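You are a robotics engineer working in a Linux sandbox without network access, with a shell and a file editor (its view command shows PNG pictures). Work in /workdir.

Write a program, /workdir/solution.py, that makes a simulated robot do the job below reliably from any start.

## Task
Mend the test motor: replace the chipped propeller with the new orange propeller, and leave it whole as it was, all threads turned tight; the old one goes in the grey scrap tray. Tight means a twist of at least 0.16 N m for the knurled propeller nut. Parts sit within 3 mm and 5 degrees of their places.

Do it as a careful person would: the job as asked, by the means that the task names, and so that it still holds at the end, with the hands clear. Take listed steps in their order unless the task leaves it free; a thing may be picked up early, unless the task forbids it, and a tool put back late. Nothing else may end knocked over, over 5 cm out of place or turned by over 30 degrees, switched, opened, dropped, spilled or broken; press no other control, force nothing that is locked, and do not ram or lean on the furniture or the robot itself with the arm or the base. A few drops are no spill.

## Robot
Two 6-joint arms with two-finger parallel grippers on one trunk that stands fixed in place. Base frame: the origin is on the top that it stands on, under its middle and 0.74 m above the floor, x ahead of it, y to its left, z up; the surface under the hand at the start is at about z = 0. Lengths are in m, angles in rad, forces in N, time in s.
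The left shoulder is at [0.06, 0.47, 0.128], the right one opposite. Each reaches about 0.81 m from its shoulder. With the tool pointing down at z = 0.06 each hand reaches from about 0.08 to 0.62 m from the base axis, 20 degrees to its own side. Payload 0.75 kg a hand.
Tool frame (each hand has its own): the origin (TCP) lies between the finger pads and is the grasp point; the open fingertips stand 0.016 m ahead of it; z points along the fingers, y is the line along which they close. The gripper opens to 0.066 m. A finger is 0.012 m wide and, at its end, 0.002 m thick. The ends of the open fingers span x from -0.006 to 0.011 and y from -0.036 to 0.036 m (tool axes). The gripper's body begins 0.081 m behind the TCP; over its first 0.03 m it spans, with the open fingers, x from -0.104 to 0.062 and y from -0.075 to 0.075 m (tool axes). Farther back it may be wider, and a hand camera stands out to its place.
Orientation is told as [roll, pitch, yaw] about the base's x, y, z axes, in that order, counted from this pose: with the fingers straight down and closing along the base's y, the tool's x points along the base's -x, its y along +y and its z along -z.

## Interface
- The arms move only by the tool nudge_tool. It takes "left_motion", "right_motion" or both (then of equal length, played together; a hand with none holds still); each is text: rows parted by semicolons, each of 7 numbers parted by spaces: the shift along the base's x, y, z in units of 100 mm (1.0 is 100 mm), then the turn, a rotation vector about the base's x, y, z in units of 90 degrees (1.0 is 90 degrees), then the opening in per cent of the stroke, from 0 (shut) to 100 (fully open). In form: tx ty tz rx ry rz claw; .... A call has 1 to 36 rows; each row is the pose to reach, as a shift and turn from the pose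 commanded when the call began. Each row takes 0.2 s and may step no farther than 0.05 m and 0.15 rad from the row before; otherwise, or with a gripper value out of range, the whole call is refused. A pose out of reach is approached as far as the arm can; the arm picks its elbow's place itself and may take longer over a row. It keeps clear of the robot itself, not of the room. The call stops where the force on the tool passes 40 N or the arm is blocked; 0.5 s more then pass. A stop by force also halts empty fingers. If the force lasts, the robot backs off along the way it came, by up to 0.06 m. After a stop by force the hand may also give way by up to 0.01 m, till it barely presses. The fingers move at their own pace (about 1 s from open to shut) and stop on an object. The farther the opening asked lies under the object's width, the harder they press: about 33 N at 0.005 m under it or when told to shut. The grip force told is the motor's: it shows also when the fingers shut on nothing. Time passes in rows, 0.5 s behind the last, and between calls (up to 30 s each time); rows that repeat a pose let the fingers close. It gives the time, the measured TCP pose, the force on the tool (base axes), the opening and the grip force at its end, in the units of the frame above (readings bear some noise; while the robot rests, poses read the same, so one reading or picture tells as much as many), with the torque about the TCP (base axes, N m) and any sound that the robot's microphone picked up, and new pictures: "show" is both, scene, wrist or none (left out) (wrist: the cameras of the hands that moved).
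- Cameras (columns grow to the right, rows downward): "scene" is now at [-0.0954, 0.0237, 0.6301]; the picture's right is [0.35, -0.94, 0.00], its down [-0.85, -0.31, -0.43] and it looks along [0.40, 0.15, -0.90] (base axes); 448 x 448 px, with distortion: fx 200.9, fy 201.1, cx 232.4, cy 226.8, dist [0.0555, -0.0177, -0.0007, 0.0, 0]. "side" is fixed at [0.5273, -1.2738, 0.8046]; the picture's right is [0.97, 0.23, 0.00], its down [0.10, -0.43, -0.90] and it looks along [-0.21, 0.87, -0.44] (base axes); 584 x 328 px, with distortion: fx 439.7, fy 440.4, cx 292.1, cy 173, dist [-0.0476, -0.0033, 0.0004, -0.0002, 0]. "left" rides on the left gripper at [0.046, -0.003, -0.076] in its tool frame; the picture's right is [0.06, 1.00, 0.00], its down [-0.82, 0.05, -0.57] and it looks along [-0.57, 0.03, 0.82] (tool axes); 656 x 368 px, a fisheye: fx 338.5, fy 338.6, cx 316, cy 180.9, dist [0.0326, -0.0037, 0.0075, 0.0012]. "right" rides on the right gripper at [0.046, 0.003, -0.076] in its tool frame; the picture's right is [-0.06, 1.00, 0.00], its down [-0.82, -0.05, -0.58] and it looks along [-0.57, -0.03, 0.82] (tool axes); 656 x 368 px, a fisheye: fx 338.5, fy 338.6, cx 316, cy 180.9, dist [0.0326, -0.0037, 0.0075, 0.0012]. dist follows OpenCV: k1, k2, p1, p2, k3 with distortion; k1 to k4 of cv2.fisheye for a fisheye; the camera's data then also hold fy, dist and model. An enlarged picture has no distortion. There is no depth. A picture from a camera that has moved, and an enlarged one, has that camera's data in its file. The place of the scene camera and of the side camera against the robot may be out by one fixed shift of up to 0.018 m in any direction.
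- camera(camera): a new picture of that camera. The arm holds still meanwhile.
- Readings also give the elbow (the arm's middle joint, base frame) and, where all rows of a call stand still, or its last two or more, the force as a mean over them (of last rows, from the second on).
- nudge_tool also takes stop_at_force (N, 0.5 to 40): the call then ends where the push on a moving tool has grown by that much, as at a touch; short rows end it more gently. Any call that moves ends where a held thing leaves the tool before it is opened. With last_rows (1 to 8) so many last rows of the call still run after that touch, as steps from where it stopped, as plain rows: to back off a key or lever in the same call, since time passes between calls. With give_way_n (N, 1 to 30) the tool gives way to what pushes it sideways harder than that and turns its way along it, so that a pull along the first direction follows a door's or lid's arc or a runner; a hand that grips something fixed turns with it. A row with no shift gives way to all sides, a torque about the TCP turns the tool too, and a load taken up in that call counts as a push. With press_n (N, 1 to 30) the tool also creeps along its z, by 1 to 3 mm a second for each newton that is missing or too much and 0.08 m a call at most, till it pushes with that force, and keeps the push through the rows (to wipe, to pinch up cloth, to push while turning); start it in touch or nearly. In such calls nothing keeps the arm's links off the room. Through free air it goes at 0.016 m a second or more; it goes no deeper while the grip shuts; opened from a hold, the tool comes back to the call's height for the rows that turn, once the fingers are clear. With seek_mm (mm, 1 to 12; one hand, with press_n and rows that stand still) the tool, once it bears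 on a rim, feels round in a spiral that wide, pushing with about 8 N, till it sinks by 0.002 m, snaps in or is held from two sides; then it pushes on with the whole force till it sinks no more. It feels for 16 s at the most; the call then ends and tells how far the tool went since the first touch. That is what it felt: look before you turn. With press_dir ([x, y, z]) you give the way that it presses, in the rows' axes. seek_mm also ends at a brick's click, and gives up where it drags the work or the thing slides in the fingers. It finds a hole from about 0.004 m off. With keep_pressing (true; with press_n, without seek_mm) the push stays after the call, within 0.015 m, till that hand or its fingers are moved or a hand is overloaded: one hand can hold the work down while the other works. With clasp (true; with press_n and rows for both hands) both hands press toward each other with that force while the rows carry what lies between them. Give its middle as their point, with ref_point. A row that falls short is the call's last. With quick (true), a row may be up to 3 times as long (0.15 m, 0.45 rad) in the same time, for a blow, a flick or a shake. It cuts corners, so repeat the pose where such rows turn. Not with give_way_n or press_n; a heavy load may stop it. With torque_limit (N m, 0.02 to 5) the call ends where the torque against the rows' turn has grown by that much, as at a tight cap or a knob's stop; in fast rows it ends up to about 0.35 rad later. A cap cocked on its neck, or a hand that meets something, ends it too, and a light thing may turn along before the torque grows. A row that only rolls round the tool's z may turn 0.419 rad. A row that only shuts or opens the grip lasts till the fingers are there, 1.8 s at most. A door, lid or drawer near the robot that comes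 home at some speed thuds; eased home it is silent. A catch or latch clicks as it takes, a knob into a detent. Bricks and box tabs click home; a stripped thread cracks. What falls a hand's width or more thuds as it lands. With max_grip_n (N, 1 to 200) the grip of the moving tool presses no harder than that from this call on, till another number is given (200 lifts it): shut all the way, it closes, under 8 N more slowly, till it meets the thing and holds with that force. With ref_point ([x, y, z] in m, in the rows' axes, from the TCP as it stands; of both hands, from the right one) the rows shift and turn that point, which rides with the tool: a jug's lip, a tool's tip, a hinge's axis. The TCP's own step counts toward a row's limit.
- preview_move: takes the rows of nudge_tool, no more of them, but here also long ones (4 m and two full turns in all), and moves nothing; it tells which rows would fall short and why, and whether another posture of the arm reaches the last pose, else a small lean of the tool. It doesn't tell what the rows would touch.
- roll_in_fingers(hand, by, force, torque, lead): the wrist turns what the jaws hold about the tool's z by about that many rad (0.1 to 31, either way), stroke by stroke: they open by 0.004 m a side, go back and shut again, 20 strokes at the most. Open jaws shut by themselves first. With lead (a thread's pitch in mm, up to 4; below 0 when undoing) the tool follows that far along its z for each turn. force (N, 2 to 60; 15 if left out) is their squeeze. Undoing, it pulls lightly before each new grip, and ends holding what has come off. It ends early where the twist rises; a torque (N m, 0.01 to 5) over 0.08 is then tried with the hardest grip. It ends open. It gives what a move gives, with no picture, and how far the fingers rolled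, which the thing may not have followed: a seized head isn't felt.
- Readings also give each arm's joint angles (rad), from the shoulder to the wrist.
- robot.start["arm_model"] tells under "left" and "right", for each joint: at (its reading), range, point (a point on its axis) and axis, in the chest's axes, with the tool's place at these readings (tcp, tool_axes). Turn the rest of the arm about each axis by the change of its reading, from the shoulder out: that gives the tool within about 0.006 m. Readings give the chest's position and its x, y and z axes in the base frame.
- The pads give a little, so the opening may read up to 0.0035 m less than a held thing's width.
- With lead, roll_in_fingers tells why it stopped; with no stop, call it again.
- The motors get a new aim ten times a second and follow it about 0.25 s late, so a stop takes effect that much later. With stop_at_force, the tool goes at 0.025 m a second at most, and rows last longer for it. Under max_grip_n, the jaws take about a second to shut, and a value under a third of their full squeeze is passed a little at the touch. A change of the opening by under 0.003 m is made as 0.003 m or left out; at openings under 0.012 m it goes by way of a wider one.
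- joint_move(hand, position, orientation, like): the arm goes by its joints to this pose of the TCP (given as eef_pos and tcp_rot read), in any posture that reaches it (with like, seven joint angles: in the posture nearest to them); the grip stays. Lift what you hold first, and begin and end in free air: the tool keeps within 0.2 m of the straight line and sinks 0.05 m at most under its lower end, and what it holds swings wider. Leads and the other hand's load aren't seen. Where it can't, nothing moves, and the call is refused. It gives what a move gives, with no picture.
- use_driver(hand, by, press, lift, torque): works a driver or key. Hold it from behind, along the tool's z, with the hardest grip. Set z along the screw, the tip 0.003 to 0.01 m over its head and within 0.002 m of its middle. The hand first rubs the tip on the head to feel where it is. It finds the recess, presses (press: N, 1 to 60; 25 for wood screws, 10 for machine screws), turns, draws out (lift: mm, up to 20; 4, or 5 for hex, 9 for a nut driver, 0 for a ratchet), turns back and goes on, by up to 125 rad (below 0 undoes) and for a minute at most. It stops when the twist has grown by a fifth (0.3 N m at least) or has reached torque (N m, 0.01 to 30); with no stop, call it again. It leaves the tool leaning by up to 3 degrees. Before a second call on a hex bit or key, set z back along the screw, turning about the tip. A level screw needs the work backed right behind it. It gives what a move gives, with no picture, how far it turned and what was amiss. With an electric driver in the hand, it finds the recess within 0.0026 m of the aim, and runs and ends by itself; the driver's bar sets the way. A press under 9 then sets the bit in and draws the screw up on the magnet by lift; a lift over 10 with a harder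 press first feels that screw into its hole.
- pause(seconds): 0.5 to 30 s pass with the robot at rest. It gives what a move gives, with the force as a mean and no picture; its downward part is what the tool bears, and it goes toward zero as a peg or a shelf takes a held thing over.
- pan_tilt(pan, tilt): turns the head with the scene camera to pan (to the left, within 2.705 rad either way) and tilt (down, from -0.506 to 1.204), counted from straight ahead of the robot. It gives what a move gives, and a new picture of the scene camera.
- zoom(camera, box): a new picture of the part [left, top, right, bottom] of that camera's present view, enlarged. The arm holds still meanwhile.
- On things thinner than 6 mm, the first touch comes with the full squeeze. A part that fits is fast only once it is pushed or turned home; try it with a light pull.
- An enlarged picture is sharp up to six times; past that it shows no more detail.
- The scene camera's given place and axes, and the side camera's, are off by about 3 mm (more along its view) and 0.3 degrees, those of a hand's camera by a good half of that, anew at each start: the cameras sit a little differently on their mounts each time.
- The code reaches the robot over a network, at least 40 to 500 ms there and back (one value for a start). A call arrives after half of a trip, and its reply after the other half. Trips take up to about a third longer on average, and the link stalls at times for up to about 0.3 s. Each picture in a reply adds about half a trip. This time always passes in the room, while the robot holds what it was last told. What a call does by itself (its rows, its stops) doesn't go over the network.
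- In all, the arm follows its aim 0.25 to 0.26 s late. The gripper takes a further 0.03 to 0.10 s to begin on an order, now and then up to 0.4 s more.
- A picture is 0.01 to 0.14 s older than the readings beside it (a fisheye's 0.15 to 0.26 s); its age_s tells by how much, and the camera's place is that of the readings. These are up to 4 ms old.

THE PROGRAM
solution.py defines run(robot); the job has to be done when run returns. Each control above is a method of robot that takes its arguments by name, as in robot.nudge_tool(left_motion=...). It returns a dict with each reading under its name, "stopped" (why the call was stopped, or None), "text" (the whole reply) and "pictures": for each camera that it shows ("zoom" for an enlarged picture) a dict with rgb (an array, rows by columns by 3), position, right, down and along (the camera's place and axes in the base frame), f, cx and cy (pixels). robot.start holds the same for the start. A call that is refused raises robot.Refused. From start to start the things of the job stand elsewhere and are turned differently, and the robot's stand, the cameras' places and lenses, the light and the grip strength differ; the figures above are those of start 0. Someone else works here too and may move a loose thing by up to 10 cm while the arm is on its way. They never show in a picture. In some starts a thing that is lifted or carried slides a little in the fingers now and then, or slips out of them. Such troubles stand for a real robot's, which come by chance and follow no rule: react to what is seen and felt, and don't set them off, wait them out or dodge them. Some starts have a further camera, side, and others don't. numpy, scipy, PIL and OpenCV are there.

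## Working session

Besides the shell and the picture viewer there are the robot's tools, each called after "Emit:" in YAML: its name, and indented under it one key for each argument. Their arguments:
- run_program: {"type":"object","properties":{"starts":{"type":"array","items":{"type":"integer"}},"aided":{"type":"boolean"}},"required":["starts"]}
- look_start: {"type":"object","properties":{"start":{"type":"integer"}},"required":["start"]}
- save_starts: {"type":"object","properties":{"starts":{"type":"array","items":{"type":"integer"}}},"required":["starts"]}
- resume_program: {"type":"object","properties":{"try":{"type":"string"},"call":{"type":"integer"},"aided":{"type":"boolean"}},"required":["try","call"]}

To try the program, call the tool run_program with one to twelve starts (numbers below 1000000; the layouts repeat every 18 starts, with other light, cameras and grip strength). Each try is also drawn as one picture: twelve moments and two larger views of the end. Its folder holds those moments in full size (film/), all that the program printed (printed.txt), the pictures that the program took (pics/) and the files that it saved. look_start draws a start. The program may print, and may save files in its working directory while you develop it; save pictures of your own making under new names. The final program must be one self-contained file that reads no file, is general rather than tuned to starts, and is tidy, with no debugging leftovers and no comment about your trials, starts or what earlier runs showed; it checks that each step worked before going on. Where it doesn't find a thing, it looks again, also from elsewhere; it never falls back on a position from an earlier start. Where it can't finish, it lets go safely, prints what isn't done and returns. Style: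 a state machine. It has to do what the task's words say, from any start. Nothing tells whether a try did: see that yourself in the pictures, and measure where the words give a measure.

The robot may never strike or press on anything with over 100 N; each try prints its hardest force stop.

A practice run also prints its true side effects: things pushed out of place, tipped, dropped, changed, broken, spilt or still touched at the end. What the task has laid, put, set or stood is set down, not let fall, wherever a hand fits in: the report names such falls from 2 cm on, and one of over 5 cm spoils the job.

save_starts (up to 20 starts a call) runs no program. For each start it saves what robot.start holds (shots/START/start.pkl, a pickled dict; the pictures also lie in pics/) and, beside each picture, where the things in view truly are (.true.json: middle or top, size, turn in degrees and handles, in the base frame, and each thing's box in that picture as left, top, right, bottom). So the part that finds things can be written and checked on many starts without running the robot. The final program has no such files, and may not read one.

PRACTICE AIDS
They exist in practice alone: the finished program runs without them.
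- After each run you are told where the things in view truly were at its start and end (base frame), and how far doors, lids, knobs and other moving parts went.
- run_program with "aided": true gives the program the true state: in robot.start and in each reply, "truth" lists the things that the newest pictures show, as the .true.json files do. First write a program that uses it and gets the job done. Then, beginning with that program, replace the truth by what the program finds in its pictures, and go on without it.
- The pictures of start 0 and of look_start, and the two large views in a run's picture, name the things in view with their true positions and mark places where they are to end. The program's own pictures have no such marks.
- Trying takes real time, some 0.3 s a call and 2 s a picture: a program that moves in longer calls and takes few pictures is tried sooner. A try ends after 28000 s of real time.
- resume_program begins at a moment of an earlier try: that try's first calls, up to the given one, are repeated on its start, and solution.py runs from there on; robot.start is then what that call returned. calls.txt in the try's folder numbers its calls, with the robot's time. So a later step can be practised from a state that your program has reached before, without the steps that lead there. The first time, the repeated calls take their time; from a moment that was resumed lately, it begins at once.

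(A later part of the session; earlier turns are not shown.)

```bash
cd /workdir; ls; ls dev; wc -l dev/*.py; cat dev/base.py dev/cam.py
```

```text
dev
pics
runs
shots
solution.py
start0
005_start0.npy
005_start4.npy
018_start0.views.pkl
a10.py
a11.py
a2.py
a3.py
a4.py
a5.py
a6.py
a7.py
a8.py
a9.py
base.py
cam.py
e1.py
e10.py
e11.py
e12.py
e13.py
e14.py
e15.py
e16.py
e17.py
e2.py
e3.py
e4.py
e5.py
e6.py
e7.py
e8.py
e9.py
edges.py
grid.py
hand.py
hand2.py
mont.py
off.py
ring.py
    5 dev/a10.py
    9 dev/a11.py
   24 dev/a2.py
    8 dev/a3.py
   17 dev/a4.py
   19 dev/a5.py
   23 dev/a6.py
   18 dev/a7.py
   15 dev/a8.py
   17 dev/a9.py
   66 dev/base.py
   40 dev/cam.py
   23 dev/e1.py
   18 dev/e10.py
   24 dev/e11.py
   27 dev/e12.py
   21 dev/e13.py
    9 dev/e14.py
   11 dev/e15.py
    7 dev/e16.py
   14 dev/e17.py
   25 dev/e2.py
   23 dev/e3.py
   25 dev/e4.py
    9 dev/e5.py
   14 dev/e6.py
   15 dev/e7.py
   23 dev/e8.py
   17 dev/e9.py
   38 dev/edges.py
   94 dev/grid.py
   51 dev/hand.py
   76 dev/hand2.py
   15 dev/mont.py
    8 dev/off.py
   31 dev/ring.py
  879 total
import math, pickle, time
import numpy as np, cv2
from scipy.spatial.transform import Rotation as Rot
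np.set_printoptions(precision=4, suppress=True, linewidth=200)
DOWN=np.diag([-1.,1.,-1.])
def rot_of(rpy): return Rot.from_euler('xyz',rpy).as_matrix()@DOWN
def rpy_of(R): return Rot.from_matrix(R@DOWN).as_euler('xyz')
def rotvec(R): return Rot.from_matrix(R).as_rotvec()
def expm(v): return Rot.from_rotvec(v).as_matrix()
LOG=[]
class Arm:
    def __init__(s,robot,side='left'):
        s.robot=robot; s.side=side; s.r=robot.start; s.claw=100; s.cp=s.p; s.cR=s.R
    def take(s,r,tag=''):
        if s.side+'_eef_pos' in r: s.r=r
        LOG.append((tag,r)); return r
    @property
    def p(s): return np.array(s.r[s.side+'_eef_pos'])
    @property
    def R(s): return rot_of(s.r[s.side+'_tcp_rot'])
    def say(s,tag=''):
        r=s.r; k=s.side
        print(f"{tag:14s} t={r['time_s']:.1f} p={s.p} rpy={np.array(r[k+'_tcp_rot'])} F={r[k+'_force']} T={r[k+'_wrist_torque']} w={r[k+'_gripper_width']} g={r[k+'_grip_force']} stop={r['stopped']}")
    def rows(s,rows,**kw):
        t=';'.join(' '.join(f'{x:.5f}' for x in [*(np.array(d)*10),*(np.array(w)/(math.pi/2)),c]) for d,w,c in rows)
        r=s.robot.nudge_tool(**{s.side+'_motion':t},**kw)
        s.cp=s.cp+np.array(rows[-1][0]); s.cR=expm(rows[-1][1])@s.cR
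        r['cp']=s.cp; r['cR']=s.cR; r['side']=s.side
        return s.take(r,'move')
    def shift(s,d=(0,0,0),w=(0,0,0),claw=None,step=0.02,hold=0,**kw):
        if claw is not None: s.claw=claw
        d=np.array(d,float); w=np.array(w,float)
        n=min(36-hold,max(1,math.ceil(max(np.linalg.norm(d)/step,np.linalg.norm(w)/0.12))))
        return s.rows([(d*i/n,w*i/n,s.claw) for i in range(1,n+1)]+[(d,w,s.claw)]*hold,**kw)
    def goto(s,p,R,it=1,**kw):
        for i in range(it):
            r=s.shift(np.array(p)-s.p,rotvec(R@s.R.T),**kw)
        return r
    def pic(s,tag='',cam=None):
        r=s.robot.camera(camera=cam or s.side); LOG.append((tag,dict(r,arm=s.r))); return r
    def zoom(s,box,tag='',cam=None):
        r=s.robot.zoom(camera=cam or s.side,box=[int(b) for b in box]); LOG.append((tag,dict(r,arm=s.r))); return r
def thing(r,name):
    t=r['truth']
    if isinstance(t,dict): t=t.get('things',t)
    for o in t:
        if o['name']==name: return o
def save():
    pickle.dump(LOG,open('log.pkl','wb'))

def fk(model,q):
    """TCP place, axes and Jacobian (chest axes) from the joint readings."""
    R=np.eye(3); t=np.zeros(3); pts=[]; axs=[]
    for k in (0,1,3,4,5,6):
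        a=np.array(model['axis'][k]); a/=np.linalg.norm(a); p=np.array(model['point'][k])
        pts.append(R@p+t); axs.append(R@a)
        Q=expm(a*(q[k]-model['at'][k])); t=t+R@(p-Q@p); R=R@Q
    tcp=R@np.array(model['tcp'])+t
    J=np.array([np.r_[np.cross(a,tcp-p),a] for p,a in zip(pts,axs)]).T
    return tcp,R@np.array(model['tool_axes']).T,J
IDX=[0,1,3,4,5,6]
def ik(m,q,p,R):
    q=np.array(q,float)
    for i in range(6):
        t,Q,J=fk(m,q); q[IDX]+=np.linalg.solve(J,np.r_[p-t,rotvec(R@Q.T)])
    return q
class View:
    """A picture with its camera model and pose."""
    def __init__(s,pic):
        s.rgb=np.asarray(pic['rgb']); s.h,s.w=s.rgb.shape[:2]
        s.pos=np.array(pic['position'],float)
        M=np.column_stack([pic['right'],pic['down'],pic['along']]).astype(float)
        u,_,vt=np.linalg.svd(M); s.R=u@vt
        s.f=np.array([pic['f'],pic.get('fy',pic['f'])],float); s.c=np.array([pic['cx'],pic['cy']],float)
        s.model=pic.get('model'); s.dist=np.array(pic.get('dist',np.zeros(5)),float)
    def pixels(s,Q):
        x,y,z=Q[...,0],Q[...,1],Q[...,2]
        if s.model=='fisheye':
            r=np.hypot(x,y)+1e-12; t=np.arctan2(r,z); t2=t*t; k=s.dist
            g=t*(1+t2*(k[0]+t2*(k[1]+t2*(k[2]+t2*k[3]))))/r
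            u,v=x*g,y*g
        else:
            z=np.maximum(z,1e-4); u,v=x/z,y/z
            if s.model:
                k1,k2,p1,p2,k3=s.dist; r2=np.minimum(u*u+v*v,3.0); g=1+r2*(k1+r2*(k2+r2*k3))
                u,v=u*g+2*p1*u*v+p2*(r2+2*u*u),v*g+p1*(r2+2*v*v)+2*p2*u*v
        return np.stack([u,v],-1)*s.f+s.c
    def project(s,P): return s.pixels((np.asarray(P,float)-s.pos)@s.R)
    def rays_cam(s,uv):
        n=(np.asarray(uv,float)-s.c)/s.f
        if s.model=='fisheye':
            d=np.linalg.norm(n,axis=-1)+1e-12; t=d.copy(); k=s.dist
            for _ in range(8):
                t2=t*t; t=d/(1+t2*(k[0]+t2*(k[1]+t2*(k[2]+t2*k[3]))))
            return np.concatenate([n*(np.sin(t)/d)[...,None],np.cos(t)[...,None]],-1)
        q=np.concatenate([n,np.ones(n.shape[:-1]+(1,))],-1)
        if s.model:
            for _ in range(12): q[...,:2]+=n-(s.pixels(q)-s.c)/s.f
        return q/np.linalg.norm(q,axis=-1,keepdims=True)
    def rays(s,uv): return s.rays_cam(uv)@s.R.T
    def on_plane(s,uv,z=0.):
        d=s.rays(uv); return s.pos+d*((z-s.pos[2])/np.minimum(d[...,2],-1e-6))[...,None]
    def ortho(s,x0,x1,y0,y1,res,z=0.,img=None):
        X,Y=np.meshgrid(np.arange(x0,x1,res),np.arange(y0,y1,res),indexing='ij')
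        uv=s.project(np.stack([X,Y,np.full_like(X,z)],-1)).astype(np.float32)
        return cv2.remap(s.rgb if img is None else img,uv[...,0],uv[...,1],cv2.INTER_LINEAR)
```

```bash
cd /workdir; cat dev/grid.py dev/edges.py dev/ring.py
```

```text
MINOR, MAJOR = 0.01, 0.05
def green_mask(rgb):
    b=cv2.GaussianBlur(rgb.astype(np.float32),(0,0),1.2)+2
    return (b[...,1]>1.17*b[...,0])&(b[...,1]>1.0*b[...,2])&(b[...,2]>0.5*b[...,1])&(b[...,1]>25)
def line_response(rgb,sigma=4.):
    m=cv2.erode(green_mask(rgb).astype(np.uint8),np.ones((5,5),np.uint8)).astype(np.float32)
    g=rgb.astype(np.float32).sum(2)+10
    base=cv2.GaussianBlur(g*m,(0,0),sigma)/(cv2.GaussianBlur(m,(0,0),sigma)+1e-4)
    return np.clip(g/(base+1e-3)-1,-0.15,0.25)*m,m
def moved(view,x):
    """view pose changed by shift x[:3] and turn x[3:] (base axes)."""
    return view.pos+x[:3],expm(x[3:])@view.R
def hit(pos,R,rays,z=0.):
    d=rays@R.T; return pos[:2]+d[:,:2]*((z-pos[2])/d[:,2])[:,None]
def robust_fit(res,x0,scale,prior,iters=8,start=None):
    x=np.array(x0 if start is None else start,float); n=len(x)
    for it in range(iters):
        r=res(x); J=np.column_stack([(res(x+1e-5*e)-r)/1e-5 for e in np.eye(n)])
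        s=scale*max(1.,4./(1+it))
        w=1/(1+(r/s)**2)**2
        H=(J*w[:,None]).T@J/scale**2+np.diag(1/np.asarray(prior)**2)
        x-=np.linalg.solve(H,(J*w[:,None]).T@r/scale**2+(x-x0)/np.asarray(prior)**2)
    return x,res(x),np.linalg.inv(H)
def grid_patches(view,resp,mask,inside,size,reach):
    res=0.001; n=int(size/res)
    c=view.pos[:2]+view.R[:2,2]*view.pos[2]*0.6 if reach[0] is None else reach[0]
    x0,y0=np.round((c-reach[1])/res)*res; span=2*reach[1]
    both=view.ortho(x0,x0+span,y0,y0+span,res,img=np.dstack([resp,mask]))
    X,Y=np.meshgrid(x0+res*np.arange(both.shape[0]),y0+res*np.arange(both.shape[1]),indexing='ij')
    if inside is not None: both*=inside(X,Y)[...,None]
    win=np.outer(np.hanning(n+2)[1:-1],np.hanning(n+2)[1:-1])
    out=[]
    for i in range(0,both.shape[0]-n,n//2):
        for j in range(0,both.shape[1]-n,n//2):
            w=both[i:i+n,j:j+n,1]*win; t=w.sum()
            if t>0.45*win.sum():
                xs,ys=X[i:i+n,0],Y[0,j:j+n]
                p=both[i:i+n,j:j+n,0]*win; p=p-w*p.sum()/t
                out.append((np.array([w.sum(1)@xs/t,w.sum(0)@ys/t]),xs,ys,p/t))
    return out
def grid_pose(view,phase=None,inside=None,reach=(None,0.24),sigma=4.,verbose=False):
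    resp,mask=line_response(view.rgb,sigma)
    pos0=view.pos.copy()
    F=np.arange(-24,24.1,1.)
    for rnd in range(2):
        obs=[]
        for c,xs,ys,p in grid_patches(view,resp,mask,inside,0.056,reach):
            for ax in (0,1):
                fx,fy=F+100*(ax==0),F+100*(ax==1)
                A=np.abs(np.exp(-2j*np.pi*np.outer(fx,xs-c[0]))@p@np.exp(-2j*np.pi*np.outer(ys-c[1],fy)))
                i,j=np.unravel_index(A.argmax(),A.shape)
                if 0<i<len(F)-1 and 0<j<len(F)-1 and A[i,j]>0.002:
                    di=0.5*(A[i-1,j]-A[i+1,j])/(A[i-1,j]-2*A[i,j]+A[i+1,j]); dj=0.5*(A[i,j-1]-A[i,j+1])/(A[i,j-1]-2*A[i,j]+A[i,j+1])
                    obs.append((c[0],c[1],ax,fx[i]+di,fy[j]+dj,A[i,j]))
        if len(obs)<8: return None
        o=np.array(obs); ax=o[:,2].astype(int); k=np.arange(len(o)); e=0.002
        P=np.column_stack([o[:,:2],0*k])
        rays=[(P+d-view.pos)@view.R for d in ([0,0,0],[e,0,0],[0,e,0])]
        def res(x):
            pos,R=moved(view,np.r_[0,0,x]); a,b,c=(hit(pos,R,r)[k,ax] for r in rays)
            return np.r_[(b-a)/e*100-o[:,3],(c-a)/e*100-o[:,4]]
        x,r,C=robust_fit(res,np.zeros(4),1.5,[0.015,0.1,0.1,0.1])
        view.pos,view.R=moved(view,np.r_[0,0,x])
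        if verbose: print('freq',len(o),x,np.median(np.abs(r)),np.sqrt(np.diag(C)))
    for rnd in range(3):
        obs=[]
        for c,xs,ys,p in grid_patches(view,resp,mask,inside,0.036,reach):
            obs.append((c[0],c[1],0,p.sum(1)@np.exp(2j*np.pi*xs/MINOR)))
            obs.append((c[0],c[1],1,p.sum(0)@np.exp(2j*np.pi*ys/MINOR)))
        if len(obs)<12: return None
        o=np.array(obs); z=o[:,3]; o=o[:,:3].real; ax=o[:,2].astype(int); k=np.arange(len(o))
        rays=(np.column_stack([o[:,:2],0*k])-view.pos)@view.R
        amp=np.minimum(np.abs(z)/np.median(np.abs(z)),1.3)
        mean=np.array([np.angle((z/np.abs(z)*amp)[ax==a].sum()) for a in (0,1)])*MINOR/2/np.pi
        off=np.angle(z)*MINOR/2/np.pi-mean[ax]
        def res(x):
            pos,R=moved(view,x); d=hit(pos,R,rays)[k,ax]-o[k,ax]+off
            return ((d+MINOR/2)%MINOR-MINOR/2)*amp
        x,r,C=robust_fit(res,np.zeros(6),0.0004,[0.02,0.02,0.01,0.05,0.05,0.05])
        view.pos,view.R=moved(view,x); view.pos[:2]-=mean
        if verbose: print('phase',len(o),x,np.median(np.abs(r)),np.sqrt(np.diag(C)))
    good=np.mean(np.abs(r)<0.0008*amp)
    score=np.zeros((2,5)); cnt=np.zeros((2,5))
    for c,xs,ys,p in grid_patches(view,resp,mask,inside,0.036,reach):
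        for a,(t,q) in enumerate(((xs,p.sum(1)),(ys,p.sum(0)))):
            n=np.round(t/MINOR); near=np.abs(t/MINOR-n)<0.16
            np.add.at(score[a],(n[near]%5).astype(int),q[near])
    view.pos[:2]-=score.argmax(1)*MINOR
    s=np.sort(score,1)
    info=dict(n=len(o),good=good,med=np.median(np.abs(r)),sd=np.sqrt(np.diag(C)),major=(s[:,-1]/np.maximum(s[:,-2],1e-9)).min())
    if phase is not None: view.pos[:2]+=phase
    info['phase']=(pos0[:2]-view.pos[:2]+MAJOR/2)%MAJOR-MAJOR/2
    view.pos[:2]+=np.round((pos0[:2]-view.pos[:2])/MAJOR)*MAJOR
    return info
def sample(img,uv):
    uv=np.asarray(uv,np.float32)
    return cv2.remap(img,uv[...,0],uv[...,1],cv2.INTER_LINEAR,borderMode=cv2.BORDER_REPLICATE)
def edge_profile(img,uv,nrm,reach):
    t=np.arange(-reach-1,reach+1.01,0.5)
    s=sample(img,uv[:,None]+t[None,:,None]*nrm[:,None])
    return t[2:-2],(s[:,4:]-s[:,:-4])
def fit_edges(view,img,model,x0,prior,reach=(6,3,2),keep=None,signed=False,floor=6.):
    """model(x) -> pixels, unit normals."""
    x=np.array(x0,float)
    for rch in reach:
        uv,nrm=model(x)
        t,g=edge_profile(img,uv,nrm,rch)
        g=g if signed else (np.linalg.norm(g,axis=-1) if g.ndim==3 else np.abs(g))
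        k=np.clip((g*np.exp(-0.5*(t/rch/1.2)**2)).argmax(1),1,len(t)-2); i=np.arange(len(k))
        a,b,c=g[i,k-1],g[i,k],g[i,k+1]
        ok=(b>floor)&(b>=a)&(b>=c)&(uv[:,0]>rch)&(uv[:,0]<view.w-rch-1)&(uv[:,1]>rch)&(uv[:,1]<view.h-rch-1)
        if keep is not None: ok&=keep(uv,nrm)
        if ok.sum()<8: return None
        at=(uv+(t[k]+0.25*(a-c)/np.minimum(a-2*b+c,-1e-6))[:,None]*nrm)[ok]; n=nrm[ok]
        dx,r,C=robust_fit(lambda d:((model(x0+d)[0][ok]-at)*n).sum(1),np.zeros(len(x)),max(0.7,rch/4),prior,start=x-x0)
        x=x0+dx
    return x,dict(inl=int((np.abs(r)<1.2).sum()),n=int(ok.sum()),sd=np.sqrt(np.diag(C)),med=float(np.median(np.abs(r))),at=at)
def outline(view,P,T):
    uv=view.project(P); d=view.project(P+T*1e-4)-uv; d/=np.linalg.norm(d,axis=1,keepdims=True)+1e-12
    return uv,np.column_stack([d[:,1],-d[:,0]])
def square(view,c,yaw,half,z,n=40):
    t=np.linspace(-0.92,0.92,n)*half; P=[];T=[]
    for k in range(4):
        a=yaw+k*math.pi/2; e=np.array([math.cos(a),math.sin(a),0]); f=np.array([-e[1],e[0],0])
        P.append(np.r_[c,z]+e*half+t[:,None]*f); T.append(np.tile(f,(n,1)))
    return outline(view,np.vstack(P),np.vstack(T))
def circle(view,c,r,z,n=72):
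    a=np.arange(n)*2*math.pi/n
    return outline(view,np.r_[c,z]+r*np.column_stack([np.cos(a),np.sin(a),0*a]),np.column_stack([-np.sin(a),np.cos(a),0*a]))
def draw(im,uv,col=(255,0,255),k=1):
    for u in uv*k+(k-1)/2:
        if np.all(np.abs(u)<5000): cv2.circle(im,(int(round(u[0])),int(round(u[1]))),0 if k==1 else 1,col,-1)
def tone(rgb,blur=0.):
    img=np.log(rgb.astype(np.float32)+12)*50
    return cv2.GaussianBlur(img,(0,0),blur) if blur else img
def edge_field(img,blur,floor):
    """Edge directions as doubled-angle vectors whose length saturates at one."""
    img=cv2.GaussianBlur(img,(0,0),blur)
    gx,gy=(cv2.Sobel(img,cv2.CV_32F,b,a,scale=blur/8) for a,b in ((1,0),(0,1)))
    a,b,m=(gx*gx-gy*gy).sum(2),(2*gx*gy).sum(2),(gx*gx+gy*gy).sum(2)
    return a/(m+floor**2),b/(m+floor**2)
def ring_votes(view,radii,z,centre,span,res):
    half=span+max(radii)+4*res; x0,y0=np.asarray(centre[:2])-half
    img=view.ortho(x0,x0+2*half,y0,y0+2*half,res,z,img=tone(view.rgb))
    a,b=edge_field(img,1.3,2.0)
    n=int(max(radii)/res)+3; X,Y=np.mgrid[-n:n+1,-n:n+1]*res; r=np.hypot(X,Y)+1e-9
    w=sum((lambda g:g/g.sum())(np.exp(-0.5*((r-k)/res/0.7)**2)) for k in radii)/len(radii)
    s=cv2.filter2D(a,-1,(w*(X*X-Y*Y)/r**2).astype(np.float32))+cv2.filter2D(b,-1,(w*2*X*Y/r**2).astype(np.float32))
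    X,Y=np.meshgrid(x0+res*np.arange(s.shape[0]),y0+res*np.arange(s.shape[1]),indexing='ij')
    s[np.hypot(X-centre[0],Y-centre[1])>span]=-1
    k=np.unravel_index(s.argmax(),s.shape)
    return np.array([X[k],Y[k],z]),float(s[k])
def rings(view,radii,p,n=72):
    parts=[circle(view,p[:2],r,p[2],n) for r in radii]
    return np.vstack([a for a,b in parts]),np.vstack([b for a,b in parts])
def find_ring(view,radii,guess,span,zs=(0,),zsd=1e-5,res=0.00025):
    ray=guess-view.pos
    p,score=max((ring_votes(view,radii,guess[2]+dz,guess+ray*dz/ray[2],span,res) for dz in zs),key=lambda t:t[1])
    px=view.f[0]/np.linalg.norm(p-view.pos)
    reach=max(2,round(px*0.0005))
    fit=fit_edges(view,tone(view.rgb,0.8),lambda x:rings(view,radii,x),p,[0.003,0.003,zsd],reach=(reach+1,reach),floor=4.)
    return (p,score,None) if fit is None else (fit[0],score,fit[1])
NUT=(0.0043,0.012); WASHER=(0.0043,0.0105); HUB=(0.0074,0.0111); BELL=(0.019,); TIP=(0.0029,)
```

```bash
cd /workdir; cat dev/hand.py dev/hand2.py; cat dev/e17.py; cat dev/off.py dev/mont.py
```

```text
class Hand(Arm):
    def __init__(s,robot,side='left'):
        Arm.__init__(s,robot,side)
        s.m=robot.start['arm_model'][side]
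        s.dp=np.zeros(3); s.dR=np.eye(3)   # true = dR @ R, p + dp
        v=View(robot.start['pictures'][side]) if side in robot.start['pictures'] and robot.start['time_s']==0 else None
        s.cam_p=s.R.T@(v.pos-s.p) if v else np.array([0.0463,-0.0035,-0.075]); s.cam_R=s.R.T@v.R if v else CAMR
    @property
    def J(s): return fk(s.m,s.r[s.side+'_joint angles'])[2]
    @property
    def tp(s): return s.p+s.dp
    @property
    def tR(s): return s.dR@s.R
    def fix(s,tag='fix'):
        r=s.pic(tag); v=View(r['pictures'][s.side]); p0,R0=v.pos.copy(),v.R.copy()
        tcp=p0-R0@s.cam_R.T@s.cam_p
        v.R=s.dR@R0; v.pos=tcp+s.dp+v.R@s.cam_R.T@s.cam_p
        i=grid_pose(v,inside=lambda X,Y:Y>-0.16)
        if i is None or i['good']<0.7: print('NO FIX',i); return v
        s.dR=v.R@R0.T; s.dp=v.pos-v.R@s.cam_R.T@s.cam_p-tcp
        r['true']=(v.pos,v.R)
        print(f'  fix {tag}',np.round(s.dp*1000,1),np.round(np.degrees(rotvec(s.dR)),2),i['n'],round(i['good'],2),round(i['major'],1),'tcp',s.tp,'rpy',np.round(np.degrees(rpy_of(s.tR)),1))
        return v
    def settle(s,p,R,tol=0.0007,ztol=0.0015,atol=0.015,tries=8,verbose=False,step=0.015,**kw):
        for i in range(tries):
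            d=np.array(p)-s.tp; w=rotvec(R@s.tR.T)
            if verbose: print('   ',i,np.round(d*1000,1),np.round(w*1000))
            if np.linalg.norm(d[:2])<tol and abs(d[2])<ztol and np.linalg.norm(w)<atol: break
            s.shift(d,w,step=min(step,max(np.linalg.norm(d)/4,1e-4)),**kw)
        return i
    def line(s,p,R,step=0.004,gain=0.6,ztol=0.001,most=40,verbose=False,**kw):
        """straight up or down in short calls, steering sideways on the way"""
        for i in range(most):
            d=np.array(p)-s.tp; w=rotvec(R@s.tR.T)
            if verbose: print('   ',i,np.round(d*1000,1),np.round(w*1000),s.r[s.side+'_force'],s.r[s.side+'_gripper_width'],s.r['stopped'])
            if abs(d[2])<ztol: break
            s.shift([d[0]*gain,d[1]*gain,np.clip(d[2],-step,step)],w*gain*0.5,step=step/3,**kw)
            if s.r['stopped']: print(s.r['stopped']); break
    def grip(s,claw,**kw):
        s.claw=claw
        return s.rows([([0,0,0],[0,0,0],claw)],**kw)
CAMR=np.array([[0.0586,-0.8170,-0.5737],[0.9983,0.0476,0.0343],[-0.0006,-0.5747,0.8183]])
def tr(L,*names,cam='scene'):
    r=L.robot.camera(camera=cam)
    print('   TRUE',[(o['name'][:12],o['centre'],o['yaw'],o['tilt']) for o in r['truth'] if any(n in o['name'] for n in names)])
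def extra(r): 
    print('   TXT',[l for l in r['text'].split('\n') if not l.startswith(('left_','right_','chest','head','time_s','left joints'))])
def roll(L,ang,dz=0.,step=0.40,**kw):
    ax=L.R[:,2]; n=max(1,math.ceil(abs(ang)/step))
    return L.rows([(np.array([0,0,dz])*i/n,ax*ang*i/n,L.claw) for i in range(1,n+1)],**kw)
def q6(L): return L.r['left_joint angles'][6]
class Hand2(Hand):
    def rows(s,rows,**kw):
        r=Hand.rows(s,rows,**kw)
        if r['stopped']: s.cp=s.p; s.cR=s.R; print('   STOP',r['stopped'])
        return r
    @property
    def q(s): return np.array(s.r[s.side+'_joint angles'])
    @property
    def F(s): return np.array(s.r[s.side+'_force'])
    @property
    def w(s): return s.r[s.side+'_gripper_width']
    def jm(s,p,R,q6=None):
        q=s.q
        if q6 is None: q6=q[6]-rotvec(s.R.T@R)[2]*-1 if False else q[6]+rotvec(s.R.T@R)[2]*SG
        q[6]=np.clip(q6,-3.05,3.05)
        r=s.take(s.robot.joint_move(hand=s.side,position=[float(x) for x in p],orientation=[float(x) for x in rpy_of(R)],like=[float(x) for x in q]),'jm')
        s.cp=np.array(p,float); s.cR=R; r['cp']=s.cp; r['cR']=R
        if r['stopped']: s.cp=s.p; s.cR=s.R; print('   STOP',r['stopped'])
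        return r
    def home(s,p,R,tol=0.0005,ztol=0.001,atol=0.01,tries=8,verbose=False,step=1.):
        for i in range(tries):
            d=np.array(p)-s.tp; w=rotvec(R@s.tR.T)
            if verbose: print('   ',i,np.round(d*1000,1),np.round(w*1000),s.F)
            if np.linalg.norm(d[:2])<tol and abs(d[2])<ztol and np.linalg.norm(w)<atol: break
            d[2]=np.clip(d[2],-step,step)
            s.jm(s.cp+d,expm(w)@s.cR)
        return i
    def roll(s,ang,dz=0.,step=0.41,**kw):
        ax=s.cR[:,2]; n=max(1,math.ceil(abs(ang)/step))
        return s.rows([(np.array([0,0,dz])*i/n,ax*ang*i/n,s.claw) for i in range(1,n+1)],**kw)
SG=-1
PH=np.array([0.0165,-0.005])
def truth(L,name,cam='scene'):
    o=[o for o in L.robot.camera(camera=cam)['truth'] if name in o['name']][0]
    return np.array(o['centre'][:2])+PH,math.radians(o['yaw']),o['centre'][2]
def yawR(y): return rot_of([0,0,y])
def near(y,ref,per=math.pi): return ref+(y-ref+per/2)%per-per/2
def vert(L,c,z,R,step=0.004,verbose=True,gain=0.7,most=30,touch=False):
    s=np.sign(z-L.tp[2]); stuck=0; moving=False
    for i in range(most):
        d=np.r_[c,z]-L.tp; w=rotvec(R@L.tR.T)
        if verbose: print('     ',np.round(d*1000,1),np.round(w*1000),L.F,L.w,np.round((L.cp-L.p)*1000,1))
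        if d[2]*s<0.0006: return True
        z0=L.p[2]; dz=s*min(step,abs(d[2]))
        L.jm(L.cp+np.r_[d[:2]*gain,dz],expm(w*gain*0.5)@L.cR)
        if (L.p[2]-z0)*s>0.5*abs(dz): moving=True; stuck=0
        elif moving and (L.p[2]-z0)*s<0.25*abs(dz): stuck+=abs(dz)
        if touch and stuck>0.005: print('      touch',L.tp,L.F); return False
def hover(L,c,z,R,tag):
    L.jm(L.cp+np.r_[c,z]-L.tp,R@L.tR.T@L.cR); L.home([*c,z],R,tol=0.002,ztol=0.01,tries=2); L.fix(tag)
def resume(L,run):
    lg=pickle.load(open(f'/workdir/runs/{run}/log.pkl','rb'))
    r=[r for t,r in lg if t=='state'][-1]; L.cp,L.cR,L.dp,L.dR,L.claw=r
def state(L): LOG.append(('state',(L.cp,L.cR,L.dp,L.dR,L.claw))); save()
def zoomv(L,v,P,half=0.022,tag='z'):
    uv=v.project(P); h=half*v.f[0]/np.linalg.norm(P-v.pos); h=max(h,55)
    u=np.clip(uv,[h,h],[v.w-h,v.h-h])
    z=View(L.zoom([*(u-h),*(u+h)],tag)['pictures']['zoom']); z.pos=v.pos; z.R=L.dR@z.R
    return z
def plate(v,c):
    x,i=fit_edges(v,tone(v.rgb,0.8),lambda x:square(v,x[:2],x[2],0.0635,0.012),np.r_[c],[0.01,0.01,0.1]); print('  plate',np.round(x*1000,1),i['inl']); return x
def held(L,v,rad,off):
    g=L.tp+L.tR@off; z=zoomv(L,v,g,tag='held'); p,s,i=find_ring(z,rad,g,0.008,zs=(-0.002,0,0.002),zsd=0.001)
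    o=L.tR.T@(p-L.tp); print('  held',np.round(o*1000,1),round(s,2),i['inl'],'prior',np.round(off*1000,1)); return o
def pick(L,c,R,rad,top,tip,tag):
    hover(L,c,0.16,R,'a'); L.grip(70); L.jm(L.cp+np.r_[c,0.075]-L.tp,L.cR); v=L.fix(tag)
    z=zoomv(L,v,np.r_[c,top],tag=tag); p,s,i=find_ring(z,rad,np.r_[c,top],0.012); print('  found',p,s)
    vert(L,p[:2],0.04,R,step=0.012,verbose=False); v=L.fix(tag+'2'); p,s,i=find_ring(v,rad,p,0.005); print('  found',p,s)
    vert(L,p[:2],0.0205+tip,R,verbose=False); L.grip(0,max_grip_n=15); L.say('grip')
    off=L.tR.T@(p-L.tp); vert(L,L.tp[:2],0.04,R,step=0.012,verbose=False); L.jm(L.cp+[0,0,0.13],L.cR); return off
def insert(L,S,R,rad,off,h,seat,bias=(0,0)):
    hover(L,S[:2],0.122+0.02+h+off[2],R,'ins'); v=L.fix('ins'); S=plate(v,S); off=held(L,v,rad,off)
    low=off+[0,0,h]; aim=lambda z:np.r_[S[:2]+bias,z]-R@low
    t=aim(0.125); vert(L,t[:2],t[2],R,verbose=False); v=L.fix('ins2'); S=plate(v,S)
    t=aim(0.125); L.home([*t[:2],L.tp[2]],R,tol=0.0003,ztol=0.005,verbose=True,tries=5)
    t=aim(seat); vert(L,t[:2],t[2],R,step=0.003,touch=True); return S
def run(robot):
    L=Hand2(robot); L.cR=rot_of([0,0,0]); LOG.append(('model',robot.start['arm_model']['left']))
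    Rr=Arm(robot,'right'); Rr.goto([0.25,-0.35,0.28],rot_of([0,0,0]))
    R=yawR(-1.0)
    for P in ([0.33,0.09,0.19],[0.28,-0.02,0.12],[0.3,0.36,0.07]):
        L.jm([*P[:2],0.2],R); L.jm(P,R)
        for ax,st,n in ((2,0.004,10),(0,0.002,6),(1,0.002,6)):
            for sg in (1,-1):
                for i in range(n):
                    d=np.zeros(3); d[ax]=st*sg; L.jm(L.cp+d,R)
        for i in range(3): L.jm(L.cp,R)
        save()
        L.jm(L.cp*[1,1,0]+[0,0,0.19],R)
    save()
exec(open('/workdir/dev/base.py').read()); exec(open('/workdir/dev/cam.py').read())
import json,glob,sys
from mont import mont
def load(f):
    d=json.load(open(f[:-4]+'.json')); d['rgb']=cv2.imread(f)[:,:,::-1].copy(); return View(d)
exec(open('/workdir/dev/grid.py').read())
exec(open('/workdir/dev/edges.py').read())
exec(open('/workdir/dev/ring.py').read())
import sys,cv2,numpy as np
def mont(files,cols=2,out='/workdir/pics/m.png',h=None,label=True):
    ims=[]
    for f in files:
        im=cv2.imread(f) if isinstance(f,str) else f[:,:,::-1].copy()
        if h: im=cv2.resize(im,None,fx=h/im.shape[0],fy=h/im.shape[0],interpolation=cv2.INTER_AREA if h<im.shape[0] else cv2.INTER_CUBIC)
        if label and isinstance(f,str): cv2.putText(im,f.split('/')[-1][:-4],(4,14),0,0.5,(0,255,255),1)
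        ims.append(im)
    H=max(i.shape[0] for i in ims); W=max(i.shape[1] for i in ims)
    rows=(len(ims)+cols-1)//cols
    g=np.zeros((rows*H,cols*W,3),np.uint8)
    for k,i in enumerate(ims): g[k//cols*H:k//cols*H+i.shape[0],k%cols*W:k%cols*W+i.shape[1]]=i
    cv2.imwrite(out,g)
if __name__=='__main__':
    mont(sys.argv[3:],int(sys.argv[1]),h=int(sys.argv[2]) or None)
```

```bash
cd /workdir; cat dev/e14.py dev/e15.py dev/e16.py dev/e13.py; ls runs; ls shots/0 shots/0/pics; cat shots/0/pics/000_scene.true.json | head -c 3000; python3 dev/mont.py 6 300 $(for i in $(seq 0 17); do echo shots/$i/pics/000_scene.png; done)
```

```text
def run(robot):
    L=Hand2(robot); resume(L,'019_start0')
    for k in range(9):
        if k: L.grip(55); L.roll(L.q[6]-2.8); L.grip(0,max_grip_n=15)
        q0=L.q[6]
        L.roll(L.q[6]+2.8,dz=-0.0011,torque_limit=0.1); L.say('turn'); print(q0-L.q[6])
        tr(L,'nut','orange','washer','stand')
        if L.r['stopped']: break
    state(L)
def run(robot):
    L=Hand2(robot); resume(L,'020_start0')
    lg=pickle.load(open('/workdir/runs/020_start0/log.pkl','rb'))
    r=[r for t,r in lg if t!='state' and 'cp' in r][-2]; L.cp=r['cp']; L.cR=r['cR']; L.say('at'); print(L.q)
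    L.roll(3.2,torque_limit=0.1); L.say('turn'); tr(L,'nut','orange','washer','stand')
    L.grip(0,max_grip_n=30)
    for k in range(22):
        L.roll(0.1); r=L.r; print(k,L.q[6],np.round(L.p*1000,1),r['left_wrist_torque'],np.round(rotvec(L.R.T@L.cR)[2],3),L.w,r['left_grip_force'],[l for l in r['text'].split('\n') if 'sound' in l])
        if r['left_wrist_torque'][2]>0.33: break
    tr(L,'nut','orange','washer','stand')
    state(L)
def run(robot):
    L=Hand2(robot); resume(L,'020_start0')
    L.say('at'); print(L.q)
    for k in range(2):
        r=L.take(robot.roll_in_fingers(hand='left',by=3.0,force=20,lead=1.25,torque=0.24)); L.say('roll'); extra(r); print(L.q)
        tr(L,'nut','orange','washer','stand')
    state(L)
def run(robot):
    L=Hand2(robot); resume(L,'018_start0')
    R=yawR(math.radians(-4)); T=np.array([0.219,-0.121])+PH
    lean=expm([-0.3,0,0])@R
    L.jm(L.cp+np.r_[T+[0,0.0],0.16]-L.tp,lean@L.tR.T@L.cR); L.say('tray'); L.fix('tray')
    L.jm(L.cp+np.r_[T,0.07]-L.tp,L.cR); L.fix('tray2')
    vert(L,T,0.029,lean,step=0.006); L.grip(55); L.fix('tray3'); tr(L,'chipped','tray'); 
    robot.zoom(camera="side", box=[200,150,400,280])
    L.jm(L.cp+[0,0.04,0.16],L.cR)
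    S=np.array([0.340,0.0812,math.radians(-129.7)])
    c,y,_=truth(L,'orange'); R=yawR(near(y,-1.0))
    off=pick(L,c,R,HUB,0.012,0.003,'newprop')
    R=yawR(near(S[2],-1.0))
    S=insert(L,S,R,HUB,off,0.012,0.077); tr(L,'orange','stand'); L.grip(60); tr(L,'orange','stand')
    vert(L,L.tp[:2],0.15,R,step=0.008,verbose=False); L.jm(L.cp+[0,0,0.02],L.cR)
    c,y,_=truth(L,'washer'); off=pick(L,c,yawR(-1),WASHER,0.008,0.001,'washer')
    S=insert(L,S,R,WASHER,off,0.008,0.089); L.grip(60); tr(L,'orange','stand','washer')
    vert(L,L.tp[:2],0.15,R,step=0.008,verbose=False); L.jm(L.cp+[0,0,0.02],L.cR)
    c,y,_=truth(L,'nut'); off=pick(L,c,yawR(-1),NUT,0.014,0.002,'nut')
    S=insert(L,S,yawR(1.7),NUT,off,0.014,0.105); tr(L,'orange','stand','washer','nut')
    state(L)
002_start0
003_start0
004_start0
005_start0
005_start4
006_start4
007_start0
007_start21
007_start4
008_start0
008_start4
009_start0
010_start0
011_start0
012_start4
013_start4
014_start0
015_start0
016_start0
017_start0
018_start0
019_start0
020_start0
021_start0
022_start0
023_start0
024_start0
024_start22
024_start45
025_start22
025_start45
026_start22
026_start45
shots/0:
pics
start.pkl

shots/0/pics:
000_left.json
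000_left.png
000_left.true.json
000_right.json
000_right.png
000_right.true.json
000_scene.json
000_scene.png
000_scene.true.json
000_side.json
000_side.png
000_side.true.json
{"time_s": 0.0, "things": [{"name": "motor test stand", "centre": [0.325, 0.084, 0.061], "size": [0.13, 0.13, 0.122], "yaw": -130.0, "tilt": 0, "foot_top_z": [0.0, 0.122], "box": [232, 179, 281, 218]}, {"name": "orange propeller", "centre": [0.293, 0.359, 0.006], "size": [0.229, 0.025, 0.012], "yaw": -160.0, "tilt": 0, "foot_top_z": [0.0, 0.012], "box": [180, 158, 190, 207]}, {"name": "white spinner cone", "centre": [0.325, 0.084, 0.115], "size": [0.039, 0.039, 0.048], "yaw": -130.0, "tilt": 0, "foot_top_z": [0.091, 0.139], "box": [254, 171, 266, 186]}, {"name": "chipped propeller", "centre": [0.331, 0.092, 0.083], "size": [0.204, 0.025, 0.012], "yaw": -130.0, "tilt": 0, "foot_top_z": [0.077, 0.089], "box": [241, 161, 278, 202]}, {"name": "scrap", "top": [0.219, -0.121, 0.004], "size": [0.079, 0.264], "yaw": -94.0}, {"name": "grey scrap tray", "centre": [0.219, -0.121, 0.011], "size": [0.085, 0.27, 0.022], "yaw": -94.0, "tilt": 0, "foot_top_z": [0.0, 0.022], "box": [282, 201, 330, 281]}, {"name": "yellow supply lead", "centre": [0.266, -0.25, 0.003], "corners": [[0.193, -0.229, 0.002], [0.188, -0.275, 0.002], [0.398, -0.26, 0.015], [0.398, -0.26, 0.015]], "top_z": 0.015, "box": [336, 206, 363, 265]}, {"name": "leaflet", "centre": [0.573, 0.118, 0.133], "size": [0.42, 0.193, 0.265], "yaw": -95.0, "tilt": 0, "foot_top_z": [0.0, 0.265], "box": [212, 50, 342, 181]}, {"name": "yellow plug", "centre": [0.305, -0.29, 0.006], "size": [0.014, 0.012, 0.045], "yaw": -90.0, "tilt": 90, "foot_top_z": [0.0, 0.012], "box": [360, 227, 365, 238]}, {"name": "white plug", "centre": [0.325, -0.343, 0.006], "size": [0.017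, 0.012, 0.043], "yaw": -90.0, "tilt": 90, "foot_top_z": [0.0, 0.012], "box": [376, 227, 384, 238]}]}
```

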